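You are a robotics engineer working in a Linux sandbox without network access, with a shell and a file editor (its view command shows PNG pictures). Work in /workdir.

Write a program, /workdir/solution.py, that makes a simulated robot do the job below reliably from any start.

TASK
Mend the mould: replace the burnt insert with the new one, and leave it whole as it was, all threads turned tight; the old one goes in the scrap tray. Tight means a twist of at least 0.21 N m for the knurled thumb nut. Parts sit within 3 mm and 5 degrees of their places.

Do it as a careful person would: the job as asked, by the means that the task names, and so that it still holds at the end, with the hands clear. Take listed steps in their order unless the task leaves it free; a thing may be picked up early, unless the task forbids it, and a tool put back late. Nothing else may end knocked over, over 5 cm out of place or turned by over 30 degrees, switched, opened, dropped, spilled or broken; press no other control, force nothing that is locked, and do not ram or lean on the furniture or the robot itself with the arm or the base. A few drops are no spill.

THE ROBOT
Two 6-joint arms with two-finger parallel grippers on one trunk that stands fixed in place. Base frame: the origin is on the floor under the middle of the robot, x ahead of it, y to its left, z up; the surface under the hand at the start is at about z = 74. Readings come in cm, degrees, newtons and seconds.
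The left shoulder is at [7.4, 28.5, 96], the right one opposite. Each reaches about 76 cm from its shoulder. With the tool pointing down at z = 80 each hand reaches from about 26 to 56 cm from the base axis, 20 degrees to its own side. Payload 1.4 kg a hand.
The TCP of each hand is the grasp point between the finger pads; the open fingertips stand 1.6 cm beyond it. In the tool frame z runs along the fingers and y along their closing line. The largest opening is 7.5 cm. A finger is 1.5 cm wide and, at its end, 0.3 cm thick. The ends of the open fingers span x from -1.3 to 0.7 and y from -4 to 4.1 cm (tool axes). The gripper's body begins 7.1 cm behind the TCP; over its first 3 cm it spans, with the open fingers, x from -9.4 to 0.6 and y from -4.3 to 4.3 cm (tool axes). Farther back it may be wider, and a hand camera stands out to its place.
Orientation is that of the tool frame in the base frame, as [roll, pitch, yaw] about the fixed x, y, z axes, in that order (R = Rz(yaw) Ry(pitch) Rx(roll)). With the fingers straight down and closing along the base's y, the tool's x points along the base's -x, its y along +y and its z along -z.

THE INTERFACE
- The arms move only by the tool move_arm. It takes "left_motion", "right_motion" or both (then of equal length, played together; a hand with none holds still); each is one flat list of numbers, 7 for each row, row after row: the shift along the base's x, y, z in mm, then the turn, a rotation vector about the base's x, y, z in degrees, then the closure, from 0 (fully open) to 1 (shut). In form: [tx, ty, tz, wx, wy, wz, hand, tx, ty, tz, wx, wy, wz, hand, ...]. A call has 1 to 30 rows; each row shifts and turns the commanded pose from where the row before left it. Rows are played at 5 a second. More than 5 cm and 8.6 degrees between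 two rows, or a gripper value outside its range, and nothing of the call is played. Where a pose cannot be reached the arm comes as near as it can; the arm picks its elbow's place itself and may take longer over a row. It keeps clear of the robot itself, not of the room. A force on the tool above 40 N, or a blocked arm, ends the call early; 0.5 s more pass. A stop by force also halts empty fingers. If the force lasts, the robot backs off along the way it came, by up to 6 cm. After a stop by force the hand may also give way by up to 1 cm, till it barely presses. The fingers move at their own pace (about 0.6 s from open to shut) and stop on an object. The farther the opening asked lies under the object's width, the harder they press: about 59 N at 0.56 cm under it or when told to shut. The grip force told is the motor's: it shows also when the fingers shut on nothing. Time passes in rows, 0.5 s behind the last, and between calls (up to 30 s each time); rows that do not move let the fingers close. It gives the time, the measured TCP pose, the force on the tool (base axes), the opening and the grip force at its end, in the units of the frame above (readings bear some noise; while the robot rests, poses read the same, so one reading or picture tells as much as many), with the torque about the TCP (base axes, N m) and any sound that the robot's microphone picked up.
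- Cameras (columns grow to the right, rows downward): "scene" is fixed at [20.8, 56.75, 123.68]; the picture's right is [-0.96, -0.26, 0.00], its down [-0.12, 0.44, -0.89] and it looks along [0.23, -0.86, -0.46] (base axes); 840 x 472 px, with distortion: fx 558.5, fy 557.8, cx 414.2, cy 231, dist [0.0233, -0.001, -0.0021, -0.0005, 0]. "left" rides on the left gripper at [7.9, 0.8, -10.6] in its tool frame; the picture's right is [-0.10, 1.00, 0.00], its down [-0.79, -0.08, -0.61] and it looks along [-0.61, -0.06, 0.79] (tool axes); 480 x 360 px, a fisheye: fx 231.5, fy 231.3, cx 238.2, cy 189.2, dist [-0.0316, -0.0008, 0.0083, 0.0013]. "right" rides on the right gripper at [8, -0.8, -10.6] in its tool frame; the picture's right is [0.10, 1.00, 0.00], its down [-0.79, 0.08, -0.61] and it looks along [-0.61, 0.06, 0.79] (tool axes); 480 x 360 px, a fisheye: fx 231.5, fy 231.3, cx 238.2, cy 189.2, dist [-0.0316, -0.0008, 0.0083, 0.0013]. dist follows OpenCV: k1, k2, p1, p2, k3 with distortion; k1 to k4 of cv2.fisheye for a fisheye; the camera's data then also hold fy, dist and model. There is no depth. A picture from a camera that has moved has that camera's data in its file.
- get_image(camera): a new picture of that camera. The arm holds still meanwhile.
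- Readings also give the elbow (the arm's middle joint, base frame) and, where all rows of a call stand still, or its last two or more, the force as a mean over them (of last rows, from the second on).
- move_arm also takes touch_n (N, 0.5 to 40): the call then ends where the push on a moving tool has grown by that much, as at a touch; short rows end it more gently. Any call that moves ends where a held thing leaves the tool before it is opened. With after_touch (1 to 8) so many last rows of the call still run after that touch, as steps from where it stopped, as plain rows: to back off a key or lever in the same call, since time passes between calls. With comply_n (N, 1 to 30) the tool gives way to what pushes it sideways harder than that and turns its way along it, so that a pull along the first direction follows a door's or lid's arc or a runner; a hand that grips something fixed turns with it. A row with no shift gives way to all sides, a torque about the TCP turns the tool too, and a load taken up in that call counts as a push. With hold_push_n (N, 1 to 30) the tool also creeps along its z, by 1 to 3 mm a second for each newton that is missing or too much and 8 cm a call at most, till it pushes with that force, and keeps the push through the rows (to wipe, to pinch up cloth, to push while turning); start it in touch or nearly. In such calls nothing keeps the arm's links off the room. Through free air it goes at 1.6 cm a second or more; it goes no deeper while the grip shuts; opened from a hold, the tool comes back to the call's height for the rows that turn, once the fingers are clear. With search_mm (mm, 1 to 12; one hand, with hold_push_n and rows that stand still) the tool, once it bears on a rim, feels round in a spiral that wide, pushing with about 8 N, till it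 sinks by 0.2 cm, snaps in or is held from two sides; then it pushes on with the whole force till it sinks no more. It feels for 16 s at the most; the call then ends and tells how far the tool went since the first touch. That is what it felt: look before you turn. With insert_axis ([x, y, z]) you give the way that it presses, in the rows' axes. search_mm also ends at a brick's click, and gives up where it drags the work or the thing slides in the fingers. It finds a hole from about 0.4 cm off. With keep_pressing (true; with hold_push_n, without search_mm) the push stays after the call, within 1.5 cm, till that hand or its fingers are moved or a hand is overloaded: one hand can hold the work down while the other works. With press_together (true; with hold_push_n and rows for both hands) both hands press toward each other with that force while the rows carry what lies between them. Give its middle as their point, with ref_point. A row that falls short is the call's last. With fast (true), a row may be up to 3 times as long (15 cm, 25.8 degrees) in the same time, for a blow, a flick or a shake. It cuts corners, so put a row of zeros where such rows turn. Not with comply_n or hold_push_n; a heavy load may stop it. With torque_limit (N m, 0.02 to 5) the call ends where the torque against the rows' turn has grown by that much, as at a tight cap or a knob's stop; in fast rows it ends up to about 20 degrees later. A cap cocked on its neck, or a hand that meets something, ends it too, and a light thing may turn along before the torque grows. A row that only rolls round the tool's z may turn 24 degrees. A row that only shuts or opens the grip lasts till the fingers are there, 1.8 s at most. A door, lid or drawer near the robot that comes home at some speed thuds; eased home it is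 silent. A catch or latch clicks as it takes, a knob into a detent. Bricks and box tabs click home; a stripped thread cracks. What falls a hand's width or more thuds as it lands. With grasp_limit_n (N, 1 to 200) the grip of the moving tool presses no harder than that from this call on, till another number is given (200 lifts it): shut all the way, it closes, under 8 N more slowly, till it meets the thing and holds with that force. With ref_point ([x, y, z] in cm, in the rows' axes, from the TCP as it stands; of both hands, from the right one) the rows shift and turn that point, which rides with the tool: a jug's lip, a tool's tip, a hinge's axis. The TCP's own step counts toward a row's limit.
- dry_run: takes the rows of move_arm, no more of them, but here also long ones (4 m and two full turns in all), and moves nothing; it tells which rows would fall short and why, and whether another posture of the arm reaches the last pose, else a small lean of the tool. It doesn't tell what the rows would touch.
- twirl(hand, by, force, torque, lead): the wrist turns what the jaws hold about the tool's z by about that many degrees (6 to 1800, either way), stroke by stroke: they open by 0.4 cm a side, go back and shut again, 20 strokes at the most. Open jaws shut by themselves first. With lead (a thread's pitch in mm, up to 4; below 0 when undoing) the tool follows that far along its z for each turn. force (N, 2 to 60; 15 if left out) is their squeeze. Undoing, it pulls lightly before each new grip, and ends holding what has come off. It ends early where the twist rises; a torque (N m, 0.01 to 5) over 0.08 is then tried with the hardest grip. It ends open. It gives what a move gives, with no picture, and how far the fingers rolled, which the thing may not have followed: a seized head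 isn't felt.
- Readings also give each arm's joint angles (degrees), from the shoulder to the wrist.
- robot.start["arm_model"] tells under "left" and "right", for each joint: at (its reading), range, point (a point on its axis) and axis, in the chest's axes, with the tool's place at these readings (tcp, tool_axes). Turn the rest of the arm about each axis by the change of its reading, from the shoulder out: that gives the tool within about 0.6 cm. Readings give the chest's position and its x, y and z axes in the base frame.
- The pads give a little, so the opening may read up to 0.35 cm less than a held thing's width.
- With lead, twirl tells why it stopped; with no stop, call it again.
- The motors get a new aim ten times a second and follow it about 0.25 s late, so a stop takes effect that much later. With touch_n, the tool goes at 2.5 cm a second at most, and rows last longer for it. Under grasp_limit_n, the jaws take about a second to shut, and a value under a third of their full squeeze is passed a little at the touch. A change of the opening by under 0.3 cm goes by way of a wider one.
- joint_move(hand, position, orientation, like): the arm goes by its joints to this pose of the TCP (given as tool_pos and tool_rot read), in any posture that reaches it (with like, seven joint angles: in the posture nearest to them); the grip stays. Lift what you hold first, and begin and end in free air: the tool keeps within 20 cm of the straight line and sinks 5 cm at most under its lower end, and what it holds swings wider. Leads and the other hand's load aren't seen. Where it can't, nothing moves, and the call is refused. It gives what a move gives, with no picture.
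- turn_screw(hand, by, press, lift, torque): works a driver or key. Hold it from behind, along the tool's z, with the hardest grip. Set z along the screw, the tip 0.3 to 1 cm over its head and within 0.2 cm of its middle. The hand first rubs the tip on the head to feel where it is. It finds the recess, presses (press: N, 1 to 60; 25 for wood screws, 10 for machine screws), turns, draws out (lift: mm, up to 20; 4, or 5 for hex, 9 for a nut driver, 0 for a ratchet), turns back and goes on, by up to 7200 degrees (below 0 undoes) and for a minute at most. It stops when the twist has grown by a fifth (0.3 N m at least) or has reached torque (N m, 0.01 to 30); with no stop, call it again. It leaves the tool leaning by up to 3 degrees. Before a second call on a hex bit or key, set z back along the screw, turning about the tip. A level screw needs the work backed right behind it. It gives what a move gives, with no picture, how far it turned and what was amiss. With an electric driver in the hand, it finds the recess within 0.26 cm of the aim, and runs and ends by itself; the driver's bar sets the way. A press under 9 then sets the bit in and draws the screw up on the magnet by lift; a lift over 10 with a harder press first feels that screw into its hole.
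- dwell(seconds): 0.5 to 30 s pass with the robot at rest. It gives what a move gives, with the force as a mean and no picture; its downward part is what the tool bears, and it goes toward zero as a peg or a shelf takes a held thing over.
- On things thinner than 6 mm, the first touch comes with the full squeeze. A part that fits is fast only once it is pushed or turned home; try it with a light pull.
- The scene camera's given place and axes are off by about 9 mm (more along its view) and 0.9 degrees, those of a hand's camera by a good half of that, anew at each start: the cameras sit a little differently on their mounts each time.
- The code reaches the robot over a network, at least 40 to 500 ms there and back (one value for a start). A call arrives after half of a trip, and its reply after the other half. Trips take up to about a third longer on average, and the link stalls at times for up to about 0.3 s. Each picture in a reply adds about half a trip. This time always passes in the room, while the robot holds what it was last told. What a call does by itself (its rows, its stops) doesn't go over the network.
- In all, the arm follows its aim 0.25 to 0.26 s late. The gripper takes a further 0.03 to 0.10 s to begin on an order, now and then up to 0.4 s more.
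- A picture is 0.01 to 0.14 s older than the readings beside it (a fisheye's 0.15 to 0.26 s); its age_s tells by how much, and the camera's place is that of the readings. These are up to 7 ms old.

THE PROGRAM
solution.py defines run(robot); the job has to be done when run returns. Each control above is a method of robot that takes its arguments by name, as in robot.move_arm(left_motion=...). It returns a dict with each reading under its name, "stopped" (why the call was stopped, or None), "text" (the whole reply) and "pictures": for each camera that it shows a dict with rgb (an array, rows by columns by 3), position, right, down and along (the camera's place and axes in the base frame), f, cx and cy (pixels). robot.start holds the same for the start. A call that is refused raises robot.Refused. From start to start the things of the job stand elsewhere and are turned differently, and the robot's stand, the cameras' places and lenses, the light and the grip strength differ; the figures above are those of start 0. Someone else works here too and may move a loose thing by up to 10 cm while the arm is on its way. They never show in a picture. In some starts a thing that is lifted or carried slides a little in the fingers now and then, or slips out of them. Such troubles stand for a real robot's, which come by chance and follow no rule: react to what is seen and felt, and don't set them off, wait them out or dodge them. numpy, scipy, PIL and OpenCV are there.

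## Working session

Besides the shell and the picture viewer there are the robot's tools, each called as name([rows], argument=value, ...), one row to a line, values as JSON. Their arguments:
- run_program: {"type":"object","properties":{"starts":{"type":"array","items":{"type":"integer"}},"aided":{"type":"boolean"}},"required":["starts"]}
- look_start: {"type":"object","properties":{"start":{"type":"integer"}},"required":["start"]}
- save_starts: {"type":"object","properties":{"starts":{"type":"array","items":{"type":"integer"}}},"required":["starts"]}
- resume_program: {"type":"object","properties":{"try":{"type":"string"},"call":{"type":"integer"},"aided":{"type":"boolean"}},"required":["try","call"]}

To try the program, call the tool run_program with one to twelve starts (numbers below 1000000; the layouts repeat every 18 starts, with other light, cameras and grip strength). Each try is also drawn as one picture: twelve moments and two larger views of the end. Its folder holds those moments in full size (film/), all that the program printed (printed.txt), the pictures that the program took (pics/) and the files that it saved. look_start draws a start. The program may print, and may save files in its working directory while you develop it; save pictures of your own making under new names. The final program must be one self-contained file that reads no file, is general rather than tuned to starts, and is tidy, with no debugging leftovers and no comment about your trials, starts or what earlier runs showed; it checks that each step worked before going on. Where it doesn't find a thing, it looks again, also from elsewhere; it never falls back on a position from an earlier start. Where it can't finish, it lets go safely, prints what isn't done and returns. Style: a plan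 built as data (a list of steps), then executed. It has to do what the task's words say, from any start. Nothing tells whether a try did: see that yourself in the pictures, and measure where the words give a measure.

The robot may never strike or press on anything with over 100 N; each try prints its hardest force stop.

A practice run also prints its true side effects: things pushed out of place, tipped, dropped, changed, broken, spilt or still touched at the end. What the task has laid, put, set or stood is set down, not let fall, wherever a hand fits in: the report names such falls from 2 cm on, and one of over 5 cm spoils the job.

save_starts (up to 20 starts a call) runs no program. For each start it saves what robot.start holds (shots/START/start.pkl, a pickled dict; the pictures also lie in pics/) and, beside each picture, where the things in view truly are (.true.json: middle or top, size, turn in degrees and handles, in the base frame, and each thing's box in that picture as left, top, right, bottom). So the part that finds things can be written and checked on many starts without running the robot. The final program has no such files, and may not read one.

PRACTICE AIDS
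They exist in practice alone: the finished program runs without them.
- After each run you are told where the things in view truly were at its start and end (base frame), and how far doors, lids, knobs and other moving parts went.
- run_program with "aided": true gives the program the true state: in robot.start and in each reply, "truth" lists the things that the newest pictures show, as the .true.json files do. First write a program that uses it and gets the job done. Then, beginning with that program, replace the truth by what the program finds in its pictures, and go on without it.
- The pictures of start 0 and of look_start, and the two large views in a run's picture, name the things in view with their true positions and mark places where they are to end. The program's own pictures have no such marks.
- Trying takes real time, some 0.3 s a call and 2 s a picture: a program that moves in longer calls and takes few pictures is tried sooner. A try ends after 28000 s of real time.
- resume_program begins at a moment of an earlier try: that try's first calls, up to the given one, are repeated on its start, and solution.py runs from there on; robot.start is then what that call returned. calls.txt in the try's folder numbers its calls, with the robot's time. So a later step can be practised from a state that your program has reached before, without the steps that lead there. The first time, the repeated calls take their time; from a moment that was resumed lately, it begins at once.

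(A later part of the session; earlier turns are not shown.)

```bash
cd /workdir/dev; grep -n -E "scrap tray|set_down|STEP" ../runs/021_start226/trace.txt | head -24 | sed -E 's/ +/ /g' | cut -c1-200; echo; grep -E "set_down (left|right) nut" ../runs/021_*/trace.txt | sed -E 's/ +/ /g; s/.*start//; s/\/trace.txt: [0-9.]+ c[0-9]+ set_down//' | cut -c1-40 | tr '\n' ';'
```

```text
1: 0.0 c0 STEP 0 find the mould, the new insert and the tray
8: 30.4 c22 locate -> scrap tray passing True 0.78 < T0.78> [scrap tray true [46.6, 8.2, 75.5] yaw -106.0 tilt 0 est-true [ 0.25 0.01 -0.09] lean 0.3]
10: 33.0 c24 locate -> scrap tray passing True 0.80 < T0.82> [scrap tray true [46.6, 8.2, 75.5] yaw -106.0 tilt 0 est-true [-0.1 0.16 -0.06] lean 0.2]
12: 39.1 c27 locate -> scrap tray passing True 0.82 < T0.82> [scrap tray true [46.6, 8.2, 75.5] yaw -106.0 tilt 0 est-true [-0.09 0.08 -0.11] lean 0.2]
18: 52.4 c37 locate -> scrap tray passing True 0.76 < T0.76> [scrap tray true [46.6, 8.2, 75.5] yaw -106.0 tilt 0 est-true [-0.03 -0.01 -0.14] lean 0.1]
20: 52.4 c37 locate -> scrap tray True 0.76 < T0.75 T0.76> [scrap tray true [46.6, 8.2, 75.5] yaw -106.0 tilt 0 est-true [-0.03 -0.01 -0.14] lean 0.1]
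21: 55.4 c39 locate -> scrap tray passing True 0.80 < T0.80> [scrap tray true [46.6, 8.2, 75.5] yaw -106.0 tilt 0 est-true [ 0.05 0.01 -0.23] lean 0.1]
23: 55.4 c39 locate -> scrap tray True 0.80 < T0.79 T0.80> [scrap tray true [46.6, 8.2, 75.5] yaw -106.0 tilt 0 est-true [ 0.05 0.01 -0.23] lean 0.1]
24: 55.4 c39 STEP 1 take off the right nut
65: 191.7 c91 set_down right nut [ 52. -40. 74.] yaw 90 tilt -0
70: 200.3 c97 STEP 2 take off the left nut
73: 208.3 c102 locate -> scrap tray passing True 0.91 < T0.91> [scrap tray true [46.6, 8.2, 75.5] yaw -106.0 tilt 0 est-true [ 0.18 0.29 -0.22] lean 0.2]
124: 361.6 c168 set_down left nut [46. 8. 74.] yaw 90 tilt -0
133: 384.7 c180 STEP 3 lift off the clamp bar
143: 408.3 c190 set_down clamp bar [ 38. -18. 74.] yaw -1 tilt -0
151: 422.6 c199 STEP 4 put the burnt insert in the scrap tray
162: 442.6 c210 locate -> scrap tray True 0.90 < T0.90> [scrap tray true [46.7, 8.2, 75.5] yaw -106.0 tilt 0 est-true [ 0.18 0.21 -0.27] lean 0.4]
163: 442.6 c210 set_down burnt insert [44.51 6.89 74.12] yaw 73 tilt -0
168: 451.3 c215 set_down burnt insert [34. 16. 74.] yaw 60 tilt -0
194: 505.5 c240 locate -> scrap tray True 0.93 < N0.95> [scrap tray true [46.8, 8.4, 75.5] yaw -106.0 tilt 0 est-true [ 0.12 -0.34 -0.22] lean 1.5]
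195: 505.5 c240 set_down burnt insert [47.04 7.9 74.18] yaw -77 tilt 1
200: 512.5 c245 set_down burnt insert [48. 22. 74.] yaw -75 tilt -0
217: 543.1 c262 locate -> scrap tray True 0.65 < N0.82 N0.82> [scrap tray true [46.8, 8.4, 75.5] yaw -106.0 tilt 0 est-true [ 0.26 0.32 -0.37] lean 1.1]
218: 543.1 c262 set_down burnt insert [46.21 8.84 74.04] yaw -77 tilt 1

159 right nut [ 48. -34. 74.] yaw 90 til;159 left nut [38. 10. 74.] yaw 60 tilt -;225 right nut [ 48. -38. 74.] yaw 90 til;225 left nut [38. 4. 74.] yaw 135 tilt -;226 right nut [ 52. -40. 74.] yaw 90 til;226 left nut [46. 8. 74.] yaw 90 tilt -0;237 right nut [ 54. -40. 74.] yaw 90 til;237 left nut [48. 4. 74.] yaw 75 tilt -0;244 right nut [ 52. -40. 74.] yaw 90 til;244 left nut [36. 16. 74.] yaw 90 tilt -;247 right nut [ 48. -24. 74.] yaw 105 ti;247 left nut [52. 20. 74.] yaw 75 tilt -;249 right nut [ 48. -34. 74.] yaw 90 til;249 left nut [38. 10. 74.] yaw 60 tilt -;249 left nut [38. 10. 74.] yaw 60 tilt -;249 left nut [38. 10. 74.] yaw 60 tilt -;256 right nut [ 48. -28. 74.] yaw 105 ti;256 left nut [38. 14. 74.] yaw 75 tilt -;257 right nut [ 48. -30. 74.] yaw 105 ti;257 left nut [40. 14. 74.] yaw 75 tilt -;264 right nut [ 52. -34. 74.] yaw 90 til;264 left nut [56. 12. 74.] yaw 15 tilt -;290 right nut [ 48. -28. 74.] yaw 105 ti;290 left nut [32. 14. 74.] yaw 75 tilt -;295 right nut [ 48. -24. 74.] yaw 105 ti;295 left nut [50. 20. 74.] yaw 75 tilt -;
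```

```bash
cd /workdir/dev; wc -l src/*.py; cat src/10_geometry.py src/50_scene.py
```

```text
  113 src/10_geometry.py
  243 src/20_vision.py
  220 src/30_shapes.py
  307 src/40_arm.py
  370 src/50_scene.py
  420 src/60_moves.py
  279 src/70_job.py
 1952 total
"""Mend the strap mould: change its burnt insert for the spare and close it up again.

The cameras on the hands find the parts by their colours and outlines. The mould, which is fixed,
serves as the reference that corrects the arms' readings. Units are cm, degrees and N m.
"""
import itertools
from collections import namedtuple

import cv2
import numpy as np
from scipy.spatial.transform import Rotation

# ---------------------------------------------------------------- geometry
# A pose is a 4 x 4 matrix, a step is a shift and a rotation vector. Most helpers take stacks.

RAD = np.pi / 180


def rot(vector):
    vector = np.asarray(vector, float)
    return Rotation.from_rotvec(vector.reshape(-1, 3), degrees=True).as_matrix().reshape(vector.shape + (3,))


def rotvec(matrix):
    return Rotation.from_matrix(matrix.reshape(-1, 3, 3)).as_rotvec(degrees=True).reshape(matrix.shape[:-1])


def flipped(matrix):
    return np.swapaxes(matrix, -1, -2)


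def pose(place=(0, 0, 0), axes=np.eye(3)):
    place = np.asarray(place, float)
    result = np.zeros(np.broadcast_shapes(place.shape[:-1], axes.shape[:-2]) + (4, 4))
    result[..., :3, :3], result[..., :3, 3], result[..., 3, 3] = axes, place, 1
    return result


def shift(x=0.0, y=0.0, z=0.0):
    return pose(np.stack(np.broadcast_arrays(x, y, z), -1))


def turn(axis, degrees):
    return pose(axes=rot(np.multiply.outer(degrees, np.eye(3)[axis])))


def spin(degrees):
    return turn(2, degrees)


def inverse(frame):
    axes = flipped(frame[..., :3, :3])
    return pose(-(axes @ frame[..., :3, 3:])[..., 0], axes)


def apply(frame, points):
    moved_points = np.atleast_2d(points) @ flipped(frame[..., :3, :3]) + frame[..., None, :3, 3]
    return moved_points if np.ndim(points) > 1 else moved_points[..., 0, :]


def nudged(frame, step):
    """The frame shifted by step[:3] and turned about its own origin by step[3:], in outer axes."""
    step = np.asarray(step, float)
    return pose(frame[..., :3, 3] + step[..., :3], rot(step[..., 3:]) @ frame[..., :3, :3])


def gap(frame, goal):
    """The step that takes frame to goal."""
    return np.concatenate([goal[..., :3, 3] - frame[..., :3, 3],
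                           rotvec(goal[..., :3, :3] @ flipped(frame[..., :3, :3]))], -1)


def heading(frame):
    """The direction of a frame, by its y axis."""
    return np.degrees(np.arctan2(-frame[..., 0, 1], frame[..., 1, 1]))


def lean(frame):
    return np.degrees(np.arccos(np.clip(frame[..., 2, 2], -1, 1)))


def direction(points):
    """The direction in which points stretch farthest, from 0 to 180 degrees."""
    x, y = np.linalg.eigh(np.cov(points[:, :2].T))[1][:, 1]
    return np.degrees(np.arctan2(y, x)) % 180


def wrap(degrees):
    return (degrees + 180) % 360 - 180


def norm(vector):
    return np.linalg.norm(vector, axis=-1)


def grid(*axes):
    return np.array(list(itertools.product(*axes)), float)


def span(half, step):
    count = int(round(half / step))
    return np.arange(-count, count + 1) * step


def combined(first, second):
    """Every pose of the first stack times every pose of the second."""
    return (np.reshape(first, (-1, 1, 4, 4)) @ np.reshape(second, (1, -1, 4, 4))).reshape(-1, 4, 4)


def hand_down(yaw=0.0, tilt=0.0):
    """Tool pose with the fingers down, the camera behind them as seen along yaw, and the
    wrist leaning towards the camera by tilt."""
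    return spin(yaw) @ turn(1, -np.asarray(tilt, float)) @ np.diag([-1.0, 1.0, -1.0, 1.0])
# ---------------------------------------------------------------- what is known of the bench

# How freely a fit may shift and turn a thing that is supposed to lie in some way.
ON_TABLE, NEAR_TABLE = (1, 1, 0.08, 0.3, 0.3, 8), (1, 1, 0.3, 0.8, 0.8, 8)
IN_PLACE, LYING, ASKEW = (0.06, 0.06, 0.5, 1.5, 1.5, 1.5), (1, 1, 0.15, 2, 2, 10), (1, 1, 1, 10, 10, 10)
DULL = ("steel", "soot")
FAIR, PLAIN = 0.7, 0.85  # the grades of a find that counts, and of one that leaves no doubt


class Thing:
    """A part. pose is where it is believed to be, and grade, from 0 to 1, how well that is vouched
    for. home is its place in the mould's axes, and fitted tells that it sits in or on that."""

    def __init__(self, name, shape, colour, home=None):
        self.name, self.shape, self.colour, self.home = name, shape, colour, home
        self.pose, self.grade, self.fitted = None, 0.0, False

    @property
    def found(self):
        return self.grade > 0

    def note(self, frame, fitted=False, grade=1.0):
        self.pose, self.fitted, self.grade = frame, fitted, grade

    def doubt(self):
        self.note(self.pose, grade=0.0)

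    def pieces(self):
        return apply(self.pose, self.shape.pieces)


class Heights:
    """A height map of the bench, for keeping the hand and its load clear of things."""

    CELL, CORNER, SIZE = 0.25, np.array([5.0, -80.0]), (360, 580)
    FLOOR = np.dstack([*(np.indices(SIZE) * CELL + CORNER[:, None, None]), np.full(SIZE, TABLE_Z)])

    def __init__(self, things, unseen, margin, least=0.0):
        """Where no table was seen, something may stand that is the taller the wider it is."""
        depth = cv2.distanceTransform(unseen.astype(np.uint8), cv2.DIST_L2, 3) * self.CELL
        tops = TABLE_Z + np.maximum(np.minimum(3.5 + 1.8 * depth, 27) * unseen, least).astype(np.float32)
        pieces = [piece for thing in things for piece in thing.pieces()]
        drawn = np.zeros(self.SIZE, np.float32)
        for piece in sorted(pieces, key=lambda piece: piece[:, 2].max()):
            cv2.fillConvexPoly(drawn, self.outline(piece), float(piece[:, 2].max()))
        disc = cv2.getStructuringElement(cv2.MORPH_ELLIPSE, (2 * round(margin / self.CELL) + 1,) * 2)
        self.tops = cv2.dilate(np.maximum(tops, drawn), disc)

    @classmethod
    def cells(cls, points):
        cells = np.clip(np.round((points[..., :2] - cls.CORNER) / cls.CELL), 0, np.array(cls.SIZE) - 1).astype(int)
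        return cells[..., 0], cells[..., 1]

    @classmethod
    def outline(cls, points):
        return cv2.convexHull(np.stack(cls.cells(points)[::-1], -1).astype(np.int32))

    def headroom(self, points):
        return (points[..., 2] - self.tops[self.cells(points)]).min(-1)

    def elbowroom(self, points):
        """The least level distance from points to anything that stands on the table."""
        bare = (self.tops < TABLE_Z + 0.2).astype(np.uint8)
        return cv2.distanceTransform(bare, cv2.DIST_L2, 3)[self.cells(points)].min(-1) * self.CELL


class Scene:
    """The things of the job, and the part of the table that was seen to be bare."""

    def __init__(self):
        self.mould, self.stand = Thing("mould", MOULD, "steel"), Thing("robot's stand", STAND, None)
        self.stand.pose = shift(z=TABLE_Z)
        self.bar = Thing("clamp bar", BAR, "blue", shift(z=BAR_Z))
        self.nuts = [Thing(f"{name} nut", NUT, "brass", shift(0, end * STUD_Y, NUT_Z))
                     for name, end in (("right", -1), ("left", 1))]
        self.inserts = [Thing("insert", INSERT, "steel", pocket) for pocket in POCKETS]
        self.burnt, self.spare = Thing("burnt insert", BURNT, "soot"), Thing("new insert", INSERT, "steel")
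        self.tray = Thing("scrap tray", TRAY, "red")
        self.bare = np.zeros(Heights.SIZE, bool)

    def everything(self):
        return [self.mould, self.bar, *self.nuts, *self.inserts, self.burnt, self.spare, self.tray]

    def things(self, but=()):
        return [thing for thing in self.everything() if thing.found and thing not in but]

    def named(self, name):
        return next(thing for thing in self.everything() if thing.name == name)

    def home(self, thing):
        return self.mould.pose @ thing.home

    def put_home(self, thing, rise=0.0):
        thing.note(self.home(thing) @ shift(z=rise), True)

    def at_home(self, thing):
        points = thing.shape.points
        return thing.fitted and (apply(thing.pose, points) - apply(self.home(thing), points))[:, 2].max() < 0.45

    def ground(self, thing):
        """The height of the table, or of the tray's floor, under a thing."""
        if thing is not self.tray and self.tray.found:
            return TABLE_Z + 0.4 * (np.abs(apply(inverse(self.tray.pose), thing.pose[:3, 3])[:2]).max() < 6)
        return TABLE_Z

    def stands(self, thing):
        """Whether a thing stands upright on the table or in the tray."""
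        return lean(thing.pose) < 4 and thing.pose[2, 3] < self.ground(thing) + 0.7

    def near_mould(self, place):
        return (np.abs(apply(inverse(self.mould.pose), place)[:2]) < (12, 19)).all()

    def heights(self, but, margin, least=0.0):
        things = [thing for thing in self.everything() if thing.pose is not None and thing not in but]
        return Heights([self.stand, *things], ~self.bare, margin, least)

    def set_mould(self, frame):
        self.mould.note(frame)
        for thing in (self.bar, *self.nuts, *self.inserts):
            self.put_home(thing)

    def mould_edges(self, view):
        """The visible edges of the mould and all that is fitted to it, in the mould's axes."""
        parts = [thing for thing in self.things() if thing.fitted or thing is self.mould]
        return np.vstack([moved(inverse(self.mould.pose) @ part.pose,
                                part.shape.visible(part.pose, view.eye[:3, 3], self.things([part]))) for part in parts])

    def find_mould(self, view):
        """The mould as this view shows it, found by its blue bar, or None."""
        best = Fit(None)
        for at in self.patches(view, view.colours["blue"], BAR_Z + 1.5, 15, 400):
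            points = view.on_level(at, TABLE_Z + BAR_Z + 1.5)
            self.set_mould(shift(*points[:, :2].mean(0), TABLE_Z) @ spin(direction(points) - 90))
            edges, (x, y, z, yaw) = self.mould_edges(view), grid(span(2, 0.5), span(9, 0.5), span(2, 1), span(4, 2)).T
            for _, start in best_poses(view, edges[::3], self.mould.pose @ shift(x, y, z) @ spin(yaw), 2.0, 6):
                fit = fit_edges([(view, lambda _: edges)], start, start, [3] * 3 + [5] * 3, (7, 5, 4, 3, 2, 1.5))
                best = max(best, fit, key=lambda fit: fit.merit)
        for thing in self.things():
            thing.note(None, grade=0.0)
        return best if best.share > 0.7 and best.count > 120 else None

    def sight_mould(self, view):
        """The known mould as this view shows it, or None."""
        edges, frame, best = self.mould_edges(view), self.mould.pose, Fit(None)
        for swing, step in ((1.5, 0.5), (7.5, 0.75)):
            steps = grid([0], [0], span(swing / 6, 1), span(swing, step), span(swing, step), span(swing * 0.7, 2))
            poses = view.eye @ nudged(np.eye(4), steps) @ inverse(view.eye) @ frame
            for _, start in best_poses(view, edges[::2], poses, 1.5, 2 if swing < 2 else 4):
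                fit = fit_edges([(view, lambda _: edges)], start, frame, [2] * 3 + [4] * 3)
                best = max(best, fit, key=lambda fit: fit.merit)
            if best.share > 0.72:
                break
        return best if best.share > 0.62 and best.count > 70 else None

    def spot_burnt(self, view):
        """Tell the burnt insert from the sound ones by its dark top. False if that is not clear."""
        tops = [view.pixels(apply(insert.pose, grid(span(1.3, 0.26) - 0.5, span(1.3, 0.26), [4])))
                for insert in self.inserts]
        light = np.array([np.median(view.lookup(view.rgb, at)[view.shows(at)].mean(1))
                          if view.shows(at).mean() > 0.5 else np.nan for at in tops])
        if np.isfinite(light).sum() < 3 or np.nanmin(light) > 0.5 * np.sort(light)[1]:
            return False
        self.burnt.home = self.spare.home = self.inserts.pop(np.nanargmin(light)).home
        self.put_home(self.burnt)
        return True

    def covered(self, view, but=(), margin=2):
        return view.cover([piece for thing in self.things(but) for piece in thing.pieces()], margin)

    def map_table(self, view, held):
        """Note where this view shows that nothing unknown stands."""
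        known = (view.colours["table"] | self.covered(view, [held], 4)) & view.free
        if held:
            known &= ~view.cover(held.pieces(), 3)
        steep = norm(Heights.FLOOR[..., :2] - view.eye[:2, 3]) < 1.5 * (view.eye[2, 3] - TABLE_Z)
        self.bare |= widened(view.lookup(known, view.pixels(Heights.FLOOR)) & steep, -2)

    @staticmethod
    def footprint(thing, frame, margin):
        outline = Heights.outline(apply(frame, thing.shape.points))
        return widened(cv2.fillConvexPoly(np.zeros(Heights.SIZE, np.uint8), outline, 1), margin)

    def shun(self, thing, frame):
        """Note that the table is not bare where the thing would stand at frame."""
        self.bare &= ~self.footprint(thing, frame, 4)

    def vacant(self, view, thing, frame):
        """Whether the table looks bare where the thing would stand at frame."""
        at = view.pixels(Heights.FLOOR[self.footprint(thing, frame, 2)])
        seen = view.shows(at) & ~view.lookup(self.covered(view, margin=5), at)
        return (seen & ~view.lookup(view.colours["table"], at)).sum() * Heights.CELL ** 2 < 1.5

    @staticmethod
    def patches(view, mask, height, least, most):
        """The pixels of each patch of a mask that covers least to most cm2 at a height over the bench."""
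        count, labels = cv2.connectedComponents((widened(widened(mask, -1), 2) & view.free).astype(np.uint8))
        found = []
        for label in np.flatnonzero(np.bincount(labels.ravel())[1:] > 25) + 1:
            at = np.argwhere(labels == label)[:, ::-1]
            points = view.on_level(at, TABLE_Z + height)
            area = cv2.contourArea(cv2.convexHull(points[:, :2].astype(np.float32)))
            x, y = points[:, :2].mean(0)
            if least < area < most and 17 < x < 75 and abs(y) < 70:
                found.append(at)
        return found

    def colour_share(self, view, thing, frame):
        """The share of the thing's colour in its outline at frame, or None if that is mostly hidden."""
        points = apply(frame, thing.shape.filling)
        at = view.pixels(points)
        shown = view.shows(at) & ~hidden(points, view.eye[:3, 3], self.things([thing]))
        return view.lookup(view.colours[thing.colour], at[shown]).mean() if shown.mean() > 0.2 else None

    def likeness(self, view, thing, frame, taken):
        """How well a thing at frame fills a patch of its colour, from 0 to 1. taken are the pixels
        that other things account for."""
        outline = view.cover(apply(frame, thing.shape.pieces))
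        round_about = widened(outline, 6) & ~widened(outline, 2) & view.free & ~taken
        alike = ~(view.colours["table"] | view.colours["red"]) if thing.colour in DULL else view.colours[thing.colour]
        spill = (alike & round_about).sum() / (round_about.sum() + 30)
        return (self.colour_share(view, thing, frame) or 0) * (1 - spill)

    @staticmethod
    def likely_poses(view, thing, frames, reach, keep):
        """The best supported poses within a level reach (across and along) of any of the frames."""
        slides, ranked = np.c_[grid(*[span(far, far / 5) for far in np.broadcast_to(reach, 2)]), np.zeros(121)], []
        for frame in frames:
            edges = thing.shape.visible(frame, view.eye[:3, 3])
            poses = shift(*apply(spin(heading(frame)), slides).T) @ frame
            for support, start in best_poses(view, edges[::1 + len(edges) // 70], poses, 1.5, 1):
                at = view.pixels(apply(start, thing.shape.filling))
                inside = view.lookup(view.colours[thing.colour] | ~view.free, at).mean()
                ranked.append((support * inside, start))
        return [start for _, start in sorted(ranked, key=lambda entry: -entry[0])[:keep]]

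    def best_fit(self, view, thing, starts, sigma, taken):
        """The best fit of a thing from several starts, with its grade from 0 to 1."""
        others, best = self.things([thing]), (0.0, None)
        for start in starts:
            edges = thing.shape.visible(start, view.eye[:3, 3], others)
            fit = fit_edges([(view, lambda _: edges)], start, start, sigma)
            if fit.share * fit.count / (fit.count + 3) > max(best[0] ** 2, 0.4):
                grade = np.sqrt(fit.share * fit.count / (fit.count + 3) * self.likeness(view, thing, fit.pose, taken))
                best = max(best, (grade, fit.pose), key=lambda entry: entry[0])
        return best

    def rises(self, view, thing):
        """The likeliest poses of a part in or on its place in the mould."""
        home = self.home(thing)
        edges = thing.shape.visible(home, view.eye[:3, 3], self.things([thing]))
        poses = shift(z=np.arange(-0.2, 2.2, 0.05)) @ home
        return [home] + [frame for _, frame in best_poses(view, edges, poses, 1.2, 3)]

    def guesses(self, view, thing, taken, thorough):
        """Ways a thing may lie, in rounds with the likeliest first. Each guess is some poses to
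        start from and their leeway."""
        shape, level = thing.shape, ON_TABLE if view.sure else NEAR_TABLE
        if thorough and thing.pose is not None:
            yaws = spin(np.zeros(1) if shape is NUT else span(8, 4))
            if self.stands(thing):
                frames = shift(*thing.pose[:2, 3], self.ground(thing)) @ spin(heading(thing.pose)) @ yaws
                yield [(self.likely_poses(view, thing, frames, 1.2, 3), level)]
            elif thing.found and not thing.fitted:
                yield [(self.likely_poses(view, thing, thing.pose @ yaws, 1.2, 3), ASKEW)]
        if thorough and view.sure and thing.home is not None and not any(
                other.fitted and other.home is thing.home for other in self.things([thing])):
            yield [(self.rises(view, thing), IN_PLACE)]
        size, reach = shape.extent[0] * shape.extent[1], 0.5 + 0.2 * shape.extent[:2]
        patches = self.patches(view, view.colours[thing.colour] & ~taken, shape.middle[2], 0.4 * size, 6 * size)
        patches = [view.on_level(at, TABLE_Z + shape.middle[2]) for at in patches]
        yield [(self.likely_poses(view, thing, self.placings(view, shape, patch), reach, 6), level)
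               for patch in patches]
        if thorough and shape is not TRAY:
            yield [(self.likely_poses(view, thing, self.placings(view, shape, patch, shape.falls), reach, 8),
                    ASKEW if self.near_mould(patch.mean(0)) else LYING) for patch in patches]

    def placings(self, view, shape, patch, falls=None):
        """Poses of a shape whose middle shows amid a patch of points: upright on the table, or else
        fallen in some ways, also on top of the mould."""
        yaws = np.arange(0, 90, 4) if shape is TRAY else np.arange(0, 360, 15)
        if shape is BAR:
            yaws = direction(patch) - 90 + np.array([-3, 0, 3])
        turns, levels = spin(yaws[:1] if shape is NUT else yaws), [0]
        if falls is not None:
            turns = np.vstack([turns, combined(spin(yaws), falls)])
            levels = (0, 2, 4, 6) if self.near_mould(patch.mean(0)) and shape in (NUT, BAR) else [0]
        frames = np.vstack([shape.grounded(turns, TABLE_Z + level) for level in levels])
        middles = apply(frames, shape.middle)
        seen = view.on_level(view.pixels(patch.mean(0, keepdims=True)), middles[:, 2])
        return shift(*(seen - middles).T) @ frames

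    def accounted(self, view, thing):
        """The pixels in which another thing could be mistaken for this one."""
        others = [other for other in self.things([thing, self.tray]) if thing.colour in DULL or other.colour == thing.colour]
        pieces = [piece for other in others for piece in other.pieces()]
        if thing.colour == "brass":
            pieces += list(apply(self.mould.pose, HOSE_NIPPLES))
        return view.cover(pieces, 2)

    def measure_rise(self, view, thing):
        """How far above its home in the mould the view shows a part, or None."""
        grade, frame = self.best_fit(view, thing, self.rises(view, thing), IN_PLACE, self.accounted(view, thing))
        return gap(self.home(thing), frame)[2] if grade > FAIR else None

    def unlikeliness(self, view, thing, frame):
        """How much speaks against a thing being at frame: it is partly out of view, sunk into the
        table, far from its last place, or where something else stood before."""
        points = apply(frame, thing.shape.filling)
        against = 0.4 * max(0.8 - view.shows(view.pixels(points)).mean(), 0) + max(TABLE_Z - 0.3 - points[:, 2].min(), 0)
        way = 0 if thing.pose is None else norm(frame[:3, 3] - thing.pose[:3, 3])
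        return against + min(0.003 * way, 0.1) + 0.15 * (way > 4) * (1 - self.bare[Heights.cells(points)].mean())

    def locate(self, view, thing, thorough=True, least=FAIR):
        """Find a thing in a view; unless thorough, only if it stands plainly on the table.
        True if it is seen with more than the least grade."""
        taken, best = self.accounted(view, thing), (least, None, None)
        for guesses in self.guesses(view, thing, taken, thorough):
            for starts, leeway in guesses:
                grade, frame = self.best_fit(view, thing, starts, leeway, taken)
                if grade:
                    grade -= self.unlikeliness(view, thing, frame) + 0.03 * (leeway in (LYING, ASKEW))
                    best = max(best, (grade, frame, leeway), key=lambda entry: entry[0])
            if best[0] > PLAIN:
                break
        grade, frame, leeway = best
        if frame is None:
            return False
        if thing.shape is BAR and leeway is not IN_PLACE and not view.shows(view.pixels(apply(frame, BAR_ENDS))).all():
            # Seen only in part, the bar tells little of its place along its length.
            along = np.inf if thing.pose is None else (inverse(frame) @ thing.pose)[1, 3]
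            frame, grade = frame @ shift(y=along if abs(along) < 1.6 else 0), min(grade, PLAIN - 0.07)
        thing.note(frame, leeway is IN_PLACE, grade)
        return True

    def keep_track(self, view, held):
        """Doubt the loose things whose places look empty, and look out for those not plainly seen."""
        for thing in (self.tray, self.spare, self.bar, self.burnt, *self.nuts):
            if thing is held or thing.fitted or thing is self.burnt and thing.home is None:
                continue
            if thing.found and view.sure and norm(thing.pose[:3, 3] - view.eye[:3, 3]) < 35:
                share = self.colour_share(view, thing, thing.pose)
                if share is not None and share < 0.1:
                    thing.doubt()
            if thing.grade < PLAIN:
                self.locate(view, thing, False, max(thing.grade, FAIR + 0.05))

    @staticmethod
    def measure_hold(view, arm):
        """See how the load lies between the fingers, where it can only slide down and swing about
        the pinch. True if seen."""
        shape, eye, pinch = arm.load.shape, view.eye, arm.tool @ inverse(PINCH)
        frame = shift(*pinch[:3, 3]) @ spin(heading(pinch))
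        lying = inverse(frame) @ arm.tool @ arm.grasp
        view.eye = inverse(frame) @ arm.tool @ arm.mount
        sights = [(view, lambda change: moved(lying, shape.visible(change @ lying, view.eye[:3, 3])))]
        drop, swing = grid(np.arange(-0.3, 1.25, 0.1), span(15, 1.5)).T
        still = np.eye(4)
        starts = best_poses(view, sights[0][1](still), shift(z=-drop) @ turn(1, swing), 1.2, 2)
        free = max((fit_edges(sights, start, still, (0.08, 0.15, 0.5, 1.0, 6, 1.0), (3, 2, 1.5))
                    for start in [still] + [start for _, start in starts]), key=lambda fit: fit.merit)
        firm = fit_edges(sights, still, still, (0.06, 0.15, 0.06, 1.0, 0.3, 1.0), (2, 1.5))
        view.eye = eye
        if max(free.share, firm.share) < 0.55:
            return False
        _, _, rise, _, swing, _ = gap(still, free.pose)
        slid = free.merit > firm.merit + 2 and (rise < 0.1 or arm.slid) and (abs(rise) > 0.2 or abs(swing) > 3.5)
        arm.hold = inverse(arm.tool) @ frame @ (free if slid else firm).pose @ lying
        if slid:
            arm.grasp, arm.slid = arm.hold, True
        return True
```

```bash
cd /workdir/dev; cat src/60_moves.py
```

```text
# ---------------------------------------------------------------- handling

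Leg = namedtuple("Leg", "cost arm source grip goal")
NO_LEG = Leg(np.inf, None, None, None, None)
HOVER, PLAY, SQUEEZE, PRESS = 3.2, 1.5, 0.8, 0.75


def aloft(tool, height):
    """The shift that draws a tool up between whatever lies beside its open fingers."""
    up = np.array([0, 0, 1]) - tool[2, 1] * tool[:3, 1]
    return shift(*np.multiply.outer(up / norm(up), height))


class Worker:
    """Looks at the bench, and moves things on it with either arm."""

    def __init__(self, robot):
        self.link = Link(robot)
        self.arms = [Arm(self.link, side) for side in ("right", "left")]
        self.scene = Scene()

    # ---- moving the arms

    def travel(self, arm, goal):
        """Go to a pose on a way that keeps the hand and its load above everything."""
        start = arm.tool
        yaws = [arm.chain.bearing(frame) + arm.chain.roll(frame) for frame in (start, goal)]
        first, last = (spin(-yaw)[:3, :3] @ frame[:3, :3] for yaw, frame in zip(yaws, (start, goal)))
        tilting, way = rotvec(last @ first.T), goal[:3, 3] - start[:3, 3]
        count = int(max(norm(way), (abs(yaws[1] - yaws[0]) + norm(tilting)) / 2.5, 1))
        steps = np.arange(count + 1)
        share = steps[:, None] / count
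        path = shift(*(start[:3, 3] + share * way).T) @ spin(yaws[0] + share[:, 0] * (yaws[1] - yaws[0]))
        path = path @ pose(axes=rot(share * tilting) @ first)
        if self.scene.bare.any():
            room = self.scene.heights([arm.load], 1.5, 1.5 if arm.load else 3.5).headroom(apply(path, arm.outline))
            needed = np.minimum(path[:, 2, 3] - room + 1.6, TABLE_Z + 22)
            ramps = needed - 0.8 * np.maximum(np.abs(steps[:, None] - steps) - 2, 0)
            path[:, 2, 3] = np.maximum(path[:, 2, 3], ramps.max(1))
        arm.move(arm.aims([*path[:-1:2 if arm.load else 3], path[-1], goal]), 2.6 if arm.load else 4.0)

    def rest(self, arm):
        if norm(gap(arm.tool, arm.resting)[:3]) > 4:
            self.travel(arm, arm.resting)

    def make_way(self, arm):
        for other in self.arms:
            if other is not arm:
                self.rest(other)

    # ---- looking

    def look(self, arm, touching=False):
        """Take a picture and learn from it: the arm's true pose, the table, loose things, and how
        its load is held unless that is touching something."""
        scene, view = self.scene, arm.view()
        if arm.load:
            view.hold_seen = not touching and scene.measure_hold(view, arm)
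            arm.load.pose = arm.tool @ arm.hold
        fit = scene.sight_mould(view) if scene.mould.found else scene.find_mould(view)
        view.sure = fit is not None
        if fit:
            if not scene.mould.found:
                levelling = pose(axes=(spin(heading(fit.pose)) @ inverse(fit.pose))[:3, :3])
                x, y, _ = arm.tool[:3, 3] + apply(levelling, fit.pose[:3, 3] - arm.tool[:3, 3])
                scene.set_mould(shift(x, y, TABLE_Z) @ spin(heading(fit.pose)))
            tool = scene.mould.pose @ inverse(fit.pose) @ arm.tool
            lever = np.eye(6)
            lever[:3, 3:] = np.cross(np.eye(3), tool[:3, 3] - scene.mould.pose[:3, 3]).T * RAD
            arm.misreading.learn(arm.joints, gap(arm.reading, tool), 4 * lever @ fit.spread @ lever.T)
            view.eye = arm.tool @ arm.mount
            if arm.load:
                arm.load.pose = arm.tool @ arm.hold
            if scene.burnt.home is None:
                scene.spot_burnt(view)
        if arm.misreading.seen:
            scene.keep_track(view, arm.load)
            scene.map_table(view, arm.load)
        return view

    def look_from(self, arm, goal):
        self.make_way(arm)
        if arm.opening < FULL_OPENING:
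            arm.move([FULL_OPENING])
        self.travel(arm, goal)
        return self.look(arm)

    def outlooks(self):
        """Poses from which the hands see the whole bench."""
        spots = ((44, 12, 20, 8), (34, 8, 15, -5), (28, 30, 0, -12), (42, 44, 0, 0), (52, 28, 0, 15))
        return [(arm, shift(x, y * arm.outward, TABLE_Z + 22) @ hand_down(-yaw * arm.outward, tilt))
                for arm in self.arms for x, y, yaw, tilt in spots]

    def viewpoint(self, thing, back, height, aside):
        """A hand and its pose for looking at a thing from nearby, or None."""
        place, options = shift(*thing.pose[:2, 3], TABLE_Z + height), []
        for arm, tilt in itertools.product(self.arms, (12, 25)):
            goal = place @ spin(arm.chain.bearing(place) + aside) @ shift(-back) @ hand_down(0, tilt)
            room = self.scene.heights([], 1.0).headroom(apply(goal, hand_points(FULL_OPENING)))
            goal = shift(z=max(2.0 - room, 0)) @ goal
            cost = arm.strain(goal[None])[0] + 0.4 * (tilt + norm(gap(arm.tool, goal)[:3]))
            if cost < np.inf and room > -8:
                options.append((cost, arm, goal))
        return min(options, key=lambda option: option[0])[1:] if options else None

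    def inspect(self, thing):
        """Look at where a thing is believed to be from some sides, till it is seen well enough."""
        if thing.grade < PLAIN:
            thing.doubt()
        for count, spot in enumerate(((4, 13, 0), (1, 15, 50), (1, 15, -50), (10, 17, 0))):
            if thing.pose is None or thing.grade >= PLAIN - 0.03 * count:
                return
            viewpoint = self.viewpoint(thing, *spot)
            if viewpoint:
                view = self.look_from(*viewpoint)
                if thing.grade < PLAIN:
                    self.scene.locate(view, thing, least=max(thing.grade, FAIR))

    def find(self, thing):
        """Make sure where a thing is: look round its last place, then all over the bench."""
        self.inspect(thing)
        for arm, goal in self.outlooks():
            if not thing.found:
                view = self.look_from(arm, goal)
                if thing.found or self.scene.locate(view, thing):
                    self.inspect(thing)
        if not thing.found:
            raise Trouble(f"the {thing.name} is nowhere to be seen")

    # ---- choosing hands, grips and places

    def effort(self, arm, thing, frames, grips):
        """How awkward each grip is with the thing at each frame; infinite where it cannot be done."""
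        tools = combined(frames, grips)
        effort, free = np.full(len(tools), np.inf), np.flatnonzero(lean(tools) > 125)
        points, heights = hand_points(thing.shape.width(grips[0]) + PLAY), self.scene.heights([thing], 0.25)
        free = free[heights.headroom(apply(tools[free], points)) > 0.1]
        if len(free):
            strain = np.maximum(arm.strain(tools[free]), 0.6 * arm.strain(shift(z=HOVER + 1) @ tools[free]))
            tilt, roll = np.degrees(np.arcsin(tools[free, 2, :2])).T
            effort[free] = strain + 0.15 * np.abs(tilt + 8) + 0.2 * np.abs(roll)
        return effort.reshape(-1, len(grips))

    def parking(self, thing, near, turns, count=40):
        """Bare places on the table for a thing in some turns, with the cost of each: roomy and near
        is best, and nuts keep out of the bar's way."""
        places = shift(*grid(np.arange(26, 60, 2), np.arange(-50, 41, 2)).T)
        frames = combined(places, thing.shape.grounded(turns))
        room = self.scene.heights([thing], 0).elbowroom(apply(frames, thing.shape.points))
        cost = 0.25 * norm(frames[:, :2, 3] - near[:2, 3]) + 2.5 * np.maximum(4.5 - room, 0)
        if thing.shape is NUT:
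            cost += 8 * (np.abs(apply(inverse(self.scene.mould.pose), frames[:, :3, 3])[:, 1]) < 20)
        order = [i for i in np.argsort(cost) if room[i] > 1.2][:count * len(turns)]
        return frames[order], cost[order]

    def best_leg(self, thing, arms, grips, goals, costs):
        """The easiest way for one of the arms to take a thing to one of the goals with one grip."""
        best, sources = NO_LEG, thing.pose @ thing.shape.alike
        for arm in arms if len(goals) else ():
            taking = self.effort(arm, thing, sources, grips) + 0.02 * np.abs(heading(thing.shape.alike))[:, None]
            usable = np.flatnonzero(np.isfinite(taking).any(0))
            if len(usable):
                total = taking.min(0)[usable] + self.effort(arm, thing, goals, grips[usable]) + np.c_[costs]
                goal, grip = np.unravel_index(total.argmin(), total.shape)
                if total[goal, grip] < best.cost:
                    source = sources[taking[:, usable[grip]].argmin()]
                    best = Leg(total[goal, grip], arm, source, grips[usable[grip]], goals[goal])
        return best

    def route(self, thing, goals, costs, arms, grips):
        """The next leg that takes a thing to one of the goals, and whether it gets there: it may
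        end on the table instead, where another hand or grip can go on."""
        direct, relay = self.best_leg(thing, arms, grips, goals, costs), NO_LEG
        if direct.cost > 22:
            stops, effort = self.parking(thing, (thing.pose + goals[0]) / 2, spin(np.arange(0, 360, 30)), 60)
            onward = [self.effort(arm, thing, stops, grips) + self.effort(arm, thing, goals, grips).min(0)
                      for arm in arms]
            relay = self.best_leg(thing, self.arms, thing.shape.grips, stops, effort + np.min(onward, (0, 2)) + 10)
        if min(direct.cost, relay.cost) == np.inf:
            thing.doubt()
            raise Trouble(f"no hand can move the {thing.name} from where it is")
        return (direct, True) if direct.cost <= relay.cost else (relay, False)

    def righting(self, thing):
        """The leg that takes a thing to the table, as near to upright as one grip can get it."""
        shape, yaws = thing.shape, spin(heading(thing.pose) + np.arange(0, 360, 20))
        choices = [[shape.grips]] * bool(lean(thing.pose) < 4) + [shape.odd_grips]
        for stage, stacks in itertools.product(shape.stages, choices):
            frames, costs = self.parking(thing, thing.pose, combined(yaws, stage), 25 // len(stage))
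            costs += 0.03 * norm(gap(thing.pose, frames)[:, 3:])
            leg = min((self.best_leg(thing, self.arms, grips, frames, costs) for grips in stacks), key=lambda leg: leg.cost)
            if leg.cost < np.inf:
                return leg
        thing.doubt()
        raise Trouble(f"no hand can take the {thing.name} from where it lies")

    # ---- taking

    def approach(self, arm, thing, grip):
        """Bring the open fingers round a thing, looking at it from just above first."""
        self.make_way(arm)
        arm.move([thing.shape.width(grip) + PLAY])
        planned, up = thing.pose, aloft(thing.pose @ grip, np.linspace(HOVER, 0, 9))
        self.travel(arm, up[0] @ planned @ grip)
        for attempt in range(5):
            if attempt:
                arm.settle(up[0] @ thing.pose @ grip)
            view = self.look(arm)
            if not thing.fitted:
                self.check_place(view, thing, planned)
            miss = gap(arm.tool, up[0] @ thing.pose @ grip)
            allowed = 1 if thing.fitted or self.scene.stands(thing) else 3
            if attempt and norm(miss[:2]) < 0.18 * allowed and norm(miss[3:]) < allowed:
                break
        down = arm.aims(up @ thing.pose @ grip)
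        arm.move([*down, *arm.circling(down[-1], 0.25, 8)], 0.6)
        if norm(gap(arm.tool, thing.pose @ grip)[:3]) > 0.6:
            thing.doubt()
            raise Trouble(f"the fingers met something on the way down to the {thing.name}")

    def check_place(self, view, thing, planned):
        """See that a loose thing is still about at the planned pose, and note its exact one."""
        if not self.scene.locate(view, thing):
            thing.doubt()
            raise Trouble(f"the {thing.name} is not where it was")
        alike = thing.pose @ (spin(np.arange(360)) if thing.shape is NUT else thing.shape.alike)
        changes = gap(planned, alike)
        nearest = norm(changes[:, 3:]).argmin()
        thing.pose = alike[nearest]
        if norm(changes[nearest, :3]) > 2.5 or norm(changes[nearest, 3:]) > 15:
            thing.doubt()
            raise Trouble(f"the {thing.name} lies otherwise than it was seen before")

    def clasp(self, arm, thing, grip, squeeze=SQUEEZE):
        width = thing.shape.width(grip)
        arm.move([width - squeeze])
        if abs(arm.width + 0.05 - width) > 0.33:
            thing.doubt()
            raise Trouble(f"the fingers did not close on the {thing.name}")

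    def lift(self, arm, thing, grip, height):
        """Draw the clasped thing straight up. False, and back down, if it stays where it is."""
        start, level = arm.aim, arm.reading[2, 3]
        arm.carry(thing, grip)
        up = arm.aims(shift(z=np.linspace(0, height, 7)) @ thing.pose @ grip)
        arm.move([*arm.circling(up, 0.15, 6), *arm.circling(up[-1], 0.2, 4)], 0.8)
        if arm.reading[2, 3] - level < 0.4 * height:
            arm.move([start], 0.8)
            arm.carry(None)
            return False
        thing.note(arm.tool @ arm.hold)
        self.look(arm)
        return True

    def take(self, thing, leg):
        thing.pose = leg.source
        self.approach(leg.arm, thing, leg.grip)
        self.clasp(leg.arm, thing, leg.grip)
        if not self.lift(leg.arm, thing, leg.grip, 3.6 if thing.fitted else 2.8):
            thing.doubt()
            raise Trouble(f"the {thing.name} does not come up")

    def stand_up(self, thing):
        """See to it that a thing stands upright on the table."""
        for _ in range(4):
            self.find(thing)
            if self.scene.stands(thing):
                return
            leg = self.righting(thing)
            self.take(thing, leg)
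            self.set_down(leg.arm, leg.goal)
        raise Trouble(f"the {thing.name} does not stay upright")

    def fetch(self, thing, goals, costs, arms, grips):
        """Get a thing into a hand that can take it to one of the goals. Gives that leg."""
        for _ in range(4):
            self.find(thing)
            if not thing.fitted:
                self.stand_up(thing)
            leg, direct = self.route(thing, goals, costs, arms, grips)
            self.take(thing, leg)
            if direct:
                return leg
            self.set_down(leg.arm, leg.goal)
        raise Trouble(f"the {thing.name} cannot be brought within reach")

    # ---- putting

    def lower(self, arm, goal, level):
        """Lower the load till it bears, which it should do level cm above its pose goal.
        Tells how high it stays."""
        height = arm.height_over(goal)
        for _ in range(8):
            level = min(level, height) - 0.55
            aims = arm.aims(shift(z=np.linspace(height, level, 7)) @ goal @ inverse(arm.hold), 0.15)
            arm.move(arm.circling(aims, 0.2, 6), 0.8)
            height = arm.height_over(goal)
            if height > level + 0.28:
                return height
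            level = max(height - 0.6, 0)
        raise Trouble(f"nothing bears the {arm.load.name}")

    def wiggle(self, arm, goal, radius):
        """Press the load on where it bears, circling, and follow it down if it sinks."""
        height = arm.height_over(goal)
        aim = arm.aims(shift(z=height) @ goal @ inverse(arm.hold), PRESS)
        arm.move(arm.circling(aim, radius, int(30 * radius), 6), 0.8)
        if 0.2 < arm.height_over(goal) < height - 0.25:
            self.lower(arm, goal, arm.height_over(goal) - 0.3)

    def open_up(self, arm, opening):
        """Stop pressing, open the fingers and draw them out."""
        arm.carry(None)
        arm.move([arm.reading, opening, arm.shifted(arm.reading, aloft(arm.tool, HOVER))], 1.0)

    def let_go(self, arm):
        """Release the load, which has then to be seen anew."""
        arm.load.note(arm.tool @ arm.hold, grade=0.0)
        self.open_up(arm, arm.load_width + PLAY)

    def set_down(self, arm, goal):
        """Put the load down on the table or in the tray, by touch."""
        thing, on_table = arm.load, apply(goal, arm.load.shape.points)[:, 2].min() < TABLE_Z + 0.1
        try:
            self.travel(arm, shift(z=3.5) @ goal @ inverse(arm.hold))
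            view = self.look(arm)
            if on_table and not self.scene.vacant(view, thing, goal):
                raise Trouble(f"the place for the {thing.name} is taken")
            arm.move(arm.aims(shift(z=np.array([3, 2, 1])) @ goal @ inverse(arm.hold), 0.15), 0.8)
            if self.lower(arm, goal, 0) > 1.0:
                raise Trouble(f"something is in the way under the {thing.name}")
        except Trouble:
            if arm.load:
                self.scene.shun(thing, goal)
            raise
        self.let_go(arm)
        view = self.look(arm)
        if thing.grade < PLAIN:
            self.scene.locate(view, thing)

    def hover(self, arm, goal):
        """Hold the load at a pose, checked with the camera."""
        for _ in range(4):
            arm.settle(goal @ inverse(arm.hold))
            view = self.look(arm)
            miss = gap(arm.load.pose, goal)
            if norm(miss[:2]) < 0.13 and abs(miss[2]) < 0.25 and norm(miss[3:]) < 0.8:
                break
        if not (view.sure and view.hold_seen):
            raise Trouble(f"the {arm.load.name} cannot be seen well enough in the fingers")

    def work_in(self, arm, goal, depth):
        """Wiggle the load for as long as it gets on, each time correcting where it strays.
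        True once it is less than depth above goal."""
        lowest, stalls, correction = arm.height_over(goal), 0, np.zeros(2)
        while stalls < 3:
            self.wiggle(arm, shift(*correction) @ goal, (0.45, 0.7, 0.55)[stalls])
            self.look(arm, touching=True)
            height = arm.height_over(goal)
            if height < depth:
                return True
            correction = np.clip(correction + 0.7 * gap(arm.load.pose, goal)[:2], -0.45, 0.45)
            lowest, stalls = (height, 0) if height < lowest - 0.2 else (lowest, stalls + 1)
        return False

    def seat(self, arm, goal, entry):
        """Work the load into its place; entry is how much higher it stays if it misses that.
        Each miss corrects the aim, and later tries feel round about."""
        thing, correction, depth = arm.load, np.zeros(2), 0.1 + 0.16 * entry
        self.travel(arm, shift(z=entry + 1.8) @ goal @ inverse(arm.hold))
        self.look(arm)
        for aside in [(0, 0)] * 2 + list(circle((0, 0, 0), 0.18, 4)[:, :2]):
            if thing.shape is NUT and arm.slid:
                raise Trouble(f"the {thing.name} has slid in the fingers")
            target = shift(*aside) @ goal
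            self.hover(arm, shift(z=entry + 0.55) @ target)
            self.lower(arm, shift(*correction) @ target, entry)
            self.look(arm, touching=True)
            miss = gap(thing.pose, target)
            if -miss[2] < depth and norm(miss[:2]) < 0.25 + 0.1 * entry or self.work_in(arm, target, depth):
                if norm(gap(thing.pose, goal)[:2]) < 0.25 + 0.3 * entry:
                    return
            correction = np.clip(correction + 0.6 * miss[:2], -0.4, 0.4)
            arm.move(arm.aims(shift(z=entry + 0.9) @ target @ inverse(arm.hold)), 0.6)
        raise Trouble(f"the {thing.name} does not go into its place")

    def park(self, arm):
        """Stand the load on a bare place nearby."""
        thing, now = arm.load, arm.tool @ arm.hold
        for stage, count in itertools.product([*thing.shape.stages, pose(axes=now[:3, :3])[None]], (30, 300)):
            frames, costs = self.parking(thing, now, combined(spin(np.arange(0, 360, 15)), stage), count // len(stage))
            costs += self.effort(arm, thing, frames, inverse(arm.hold)[None])[:, 0] + 0.02 * norm(gap(now, frames)[:, 3:])
            if np.isfinite(costs).any():
                return self.set_down(arm, frames[costs.argmin()])
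        raise Trouble(f"there is no room for the {thing.name}")

    # ---- after a trouble

    def recover(self):
        """Get both hands free and clear, and set down what they hold."""
        for arm in self.arms:
            if arm.load and arm.load.fitted:
                arm.play(arm.aims(arm.load.pose @ inverse(arm.hold)), 0.6)
                self.let_go(arm)
            room = self.scene.heights([arm.load], 1.0).headroom(apply(arm.tool, arm.outline))
            if room < 1.5 and arm.load:
                arm.move([arm.shifted(arm.aim, shift(z=HOVER))], 0.8)
            elif room < 1.5:
                self.open_up(arm, arm.width + 1.0 if arm.opening < arm.width - 0.2 else arm.opening)
            arm.regain()
            if arm.load:
                self.park(arm)

    def abandon(self):
        """As a last resort, lower each load right where it is till it bears, and let go."""
        for arm in self.arms:
            if arm.load:
                height = apply(arm.tool @ arm.hold, arm.load.shape.points)[:, 2].min() - TABLE_Z
                arm.play([arm.shifted(arm.aim, shift(z=-height - 0.5))], 0.5, touch_n=10)
                self.let_go(arm)
```

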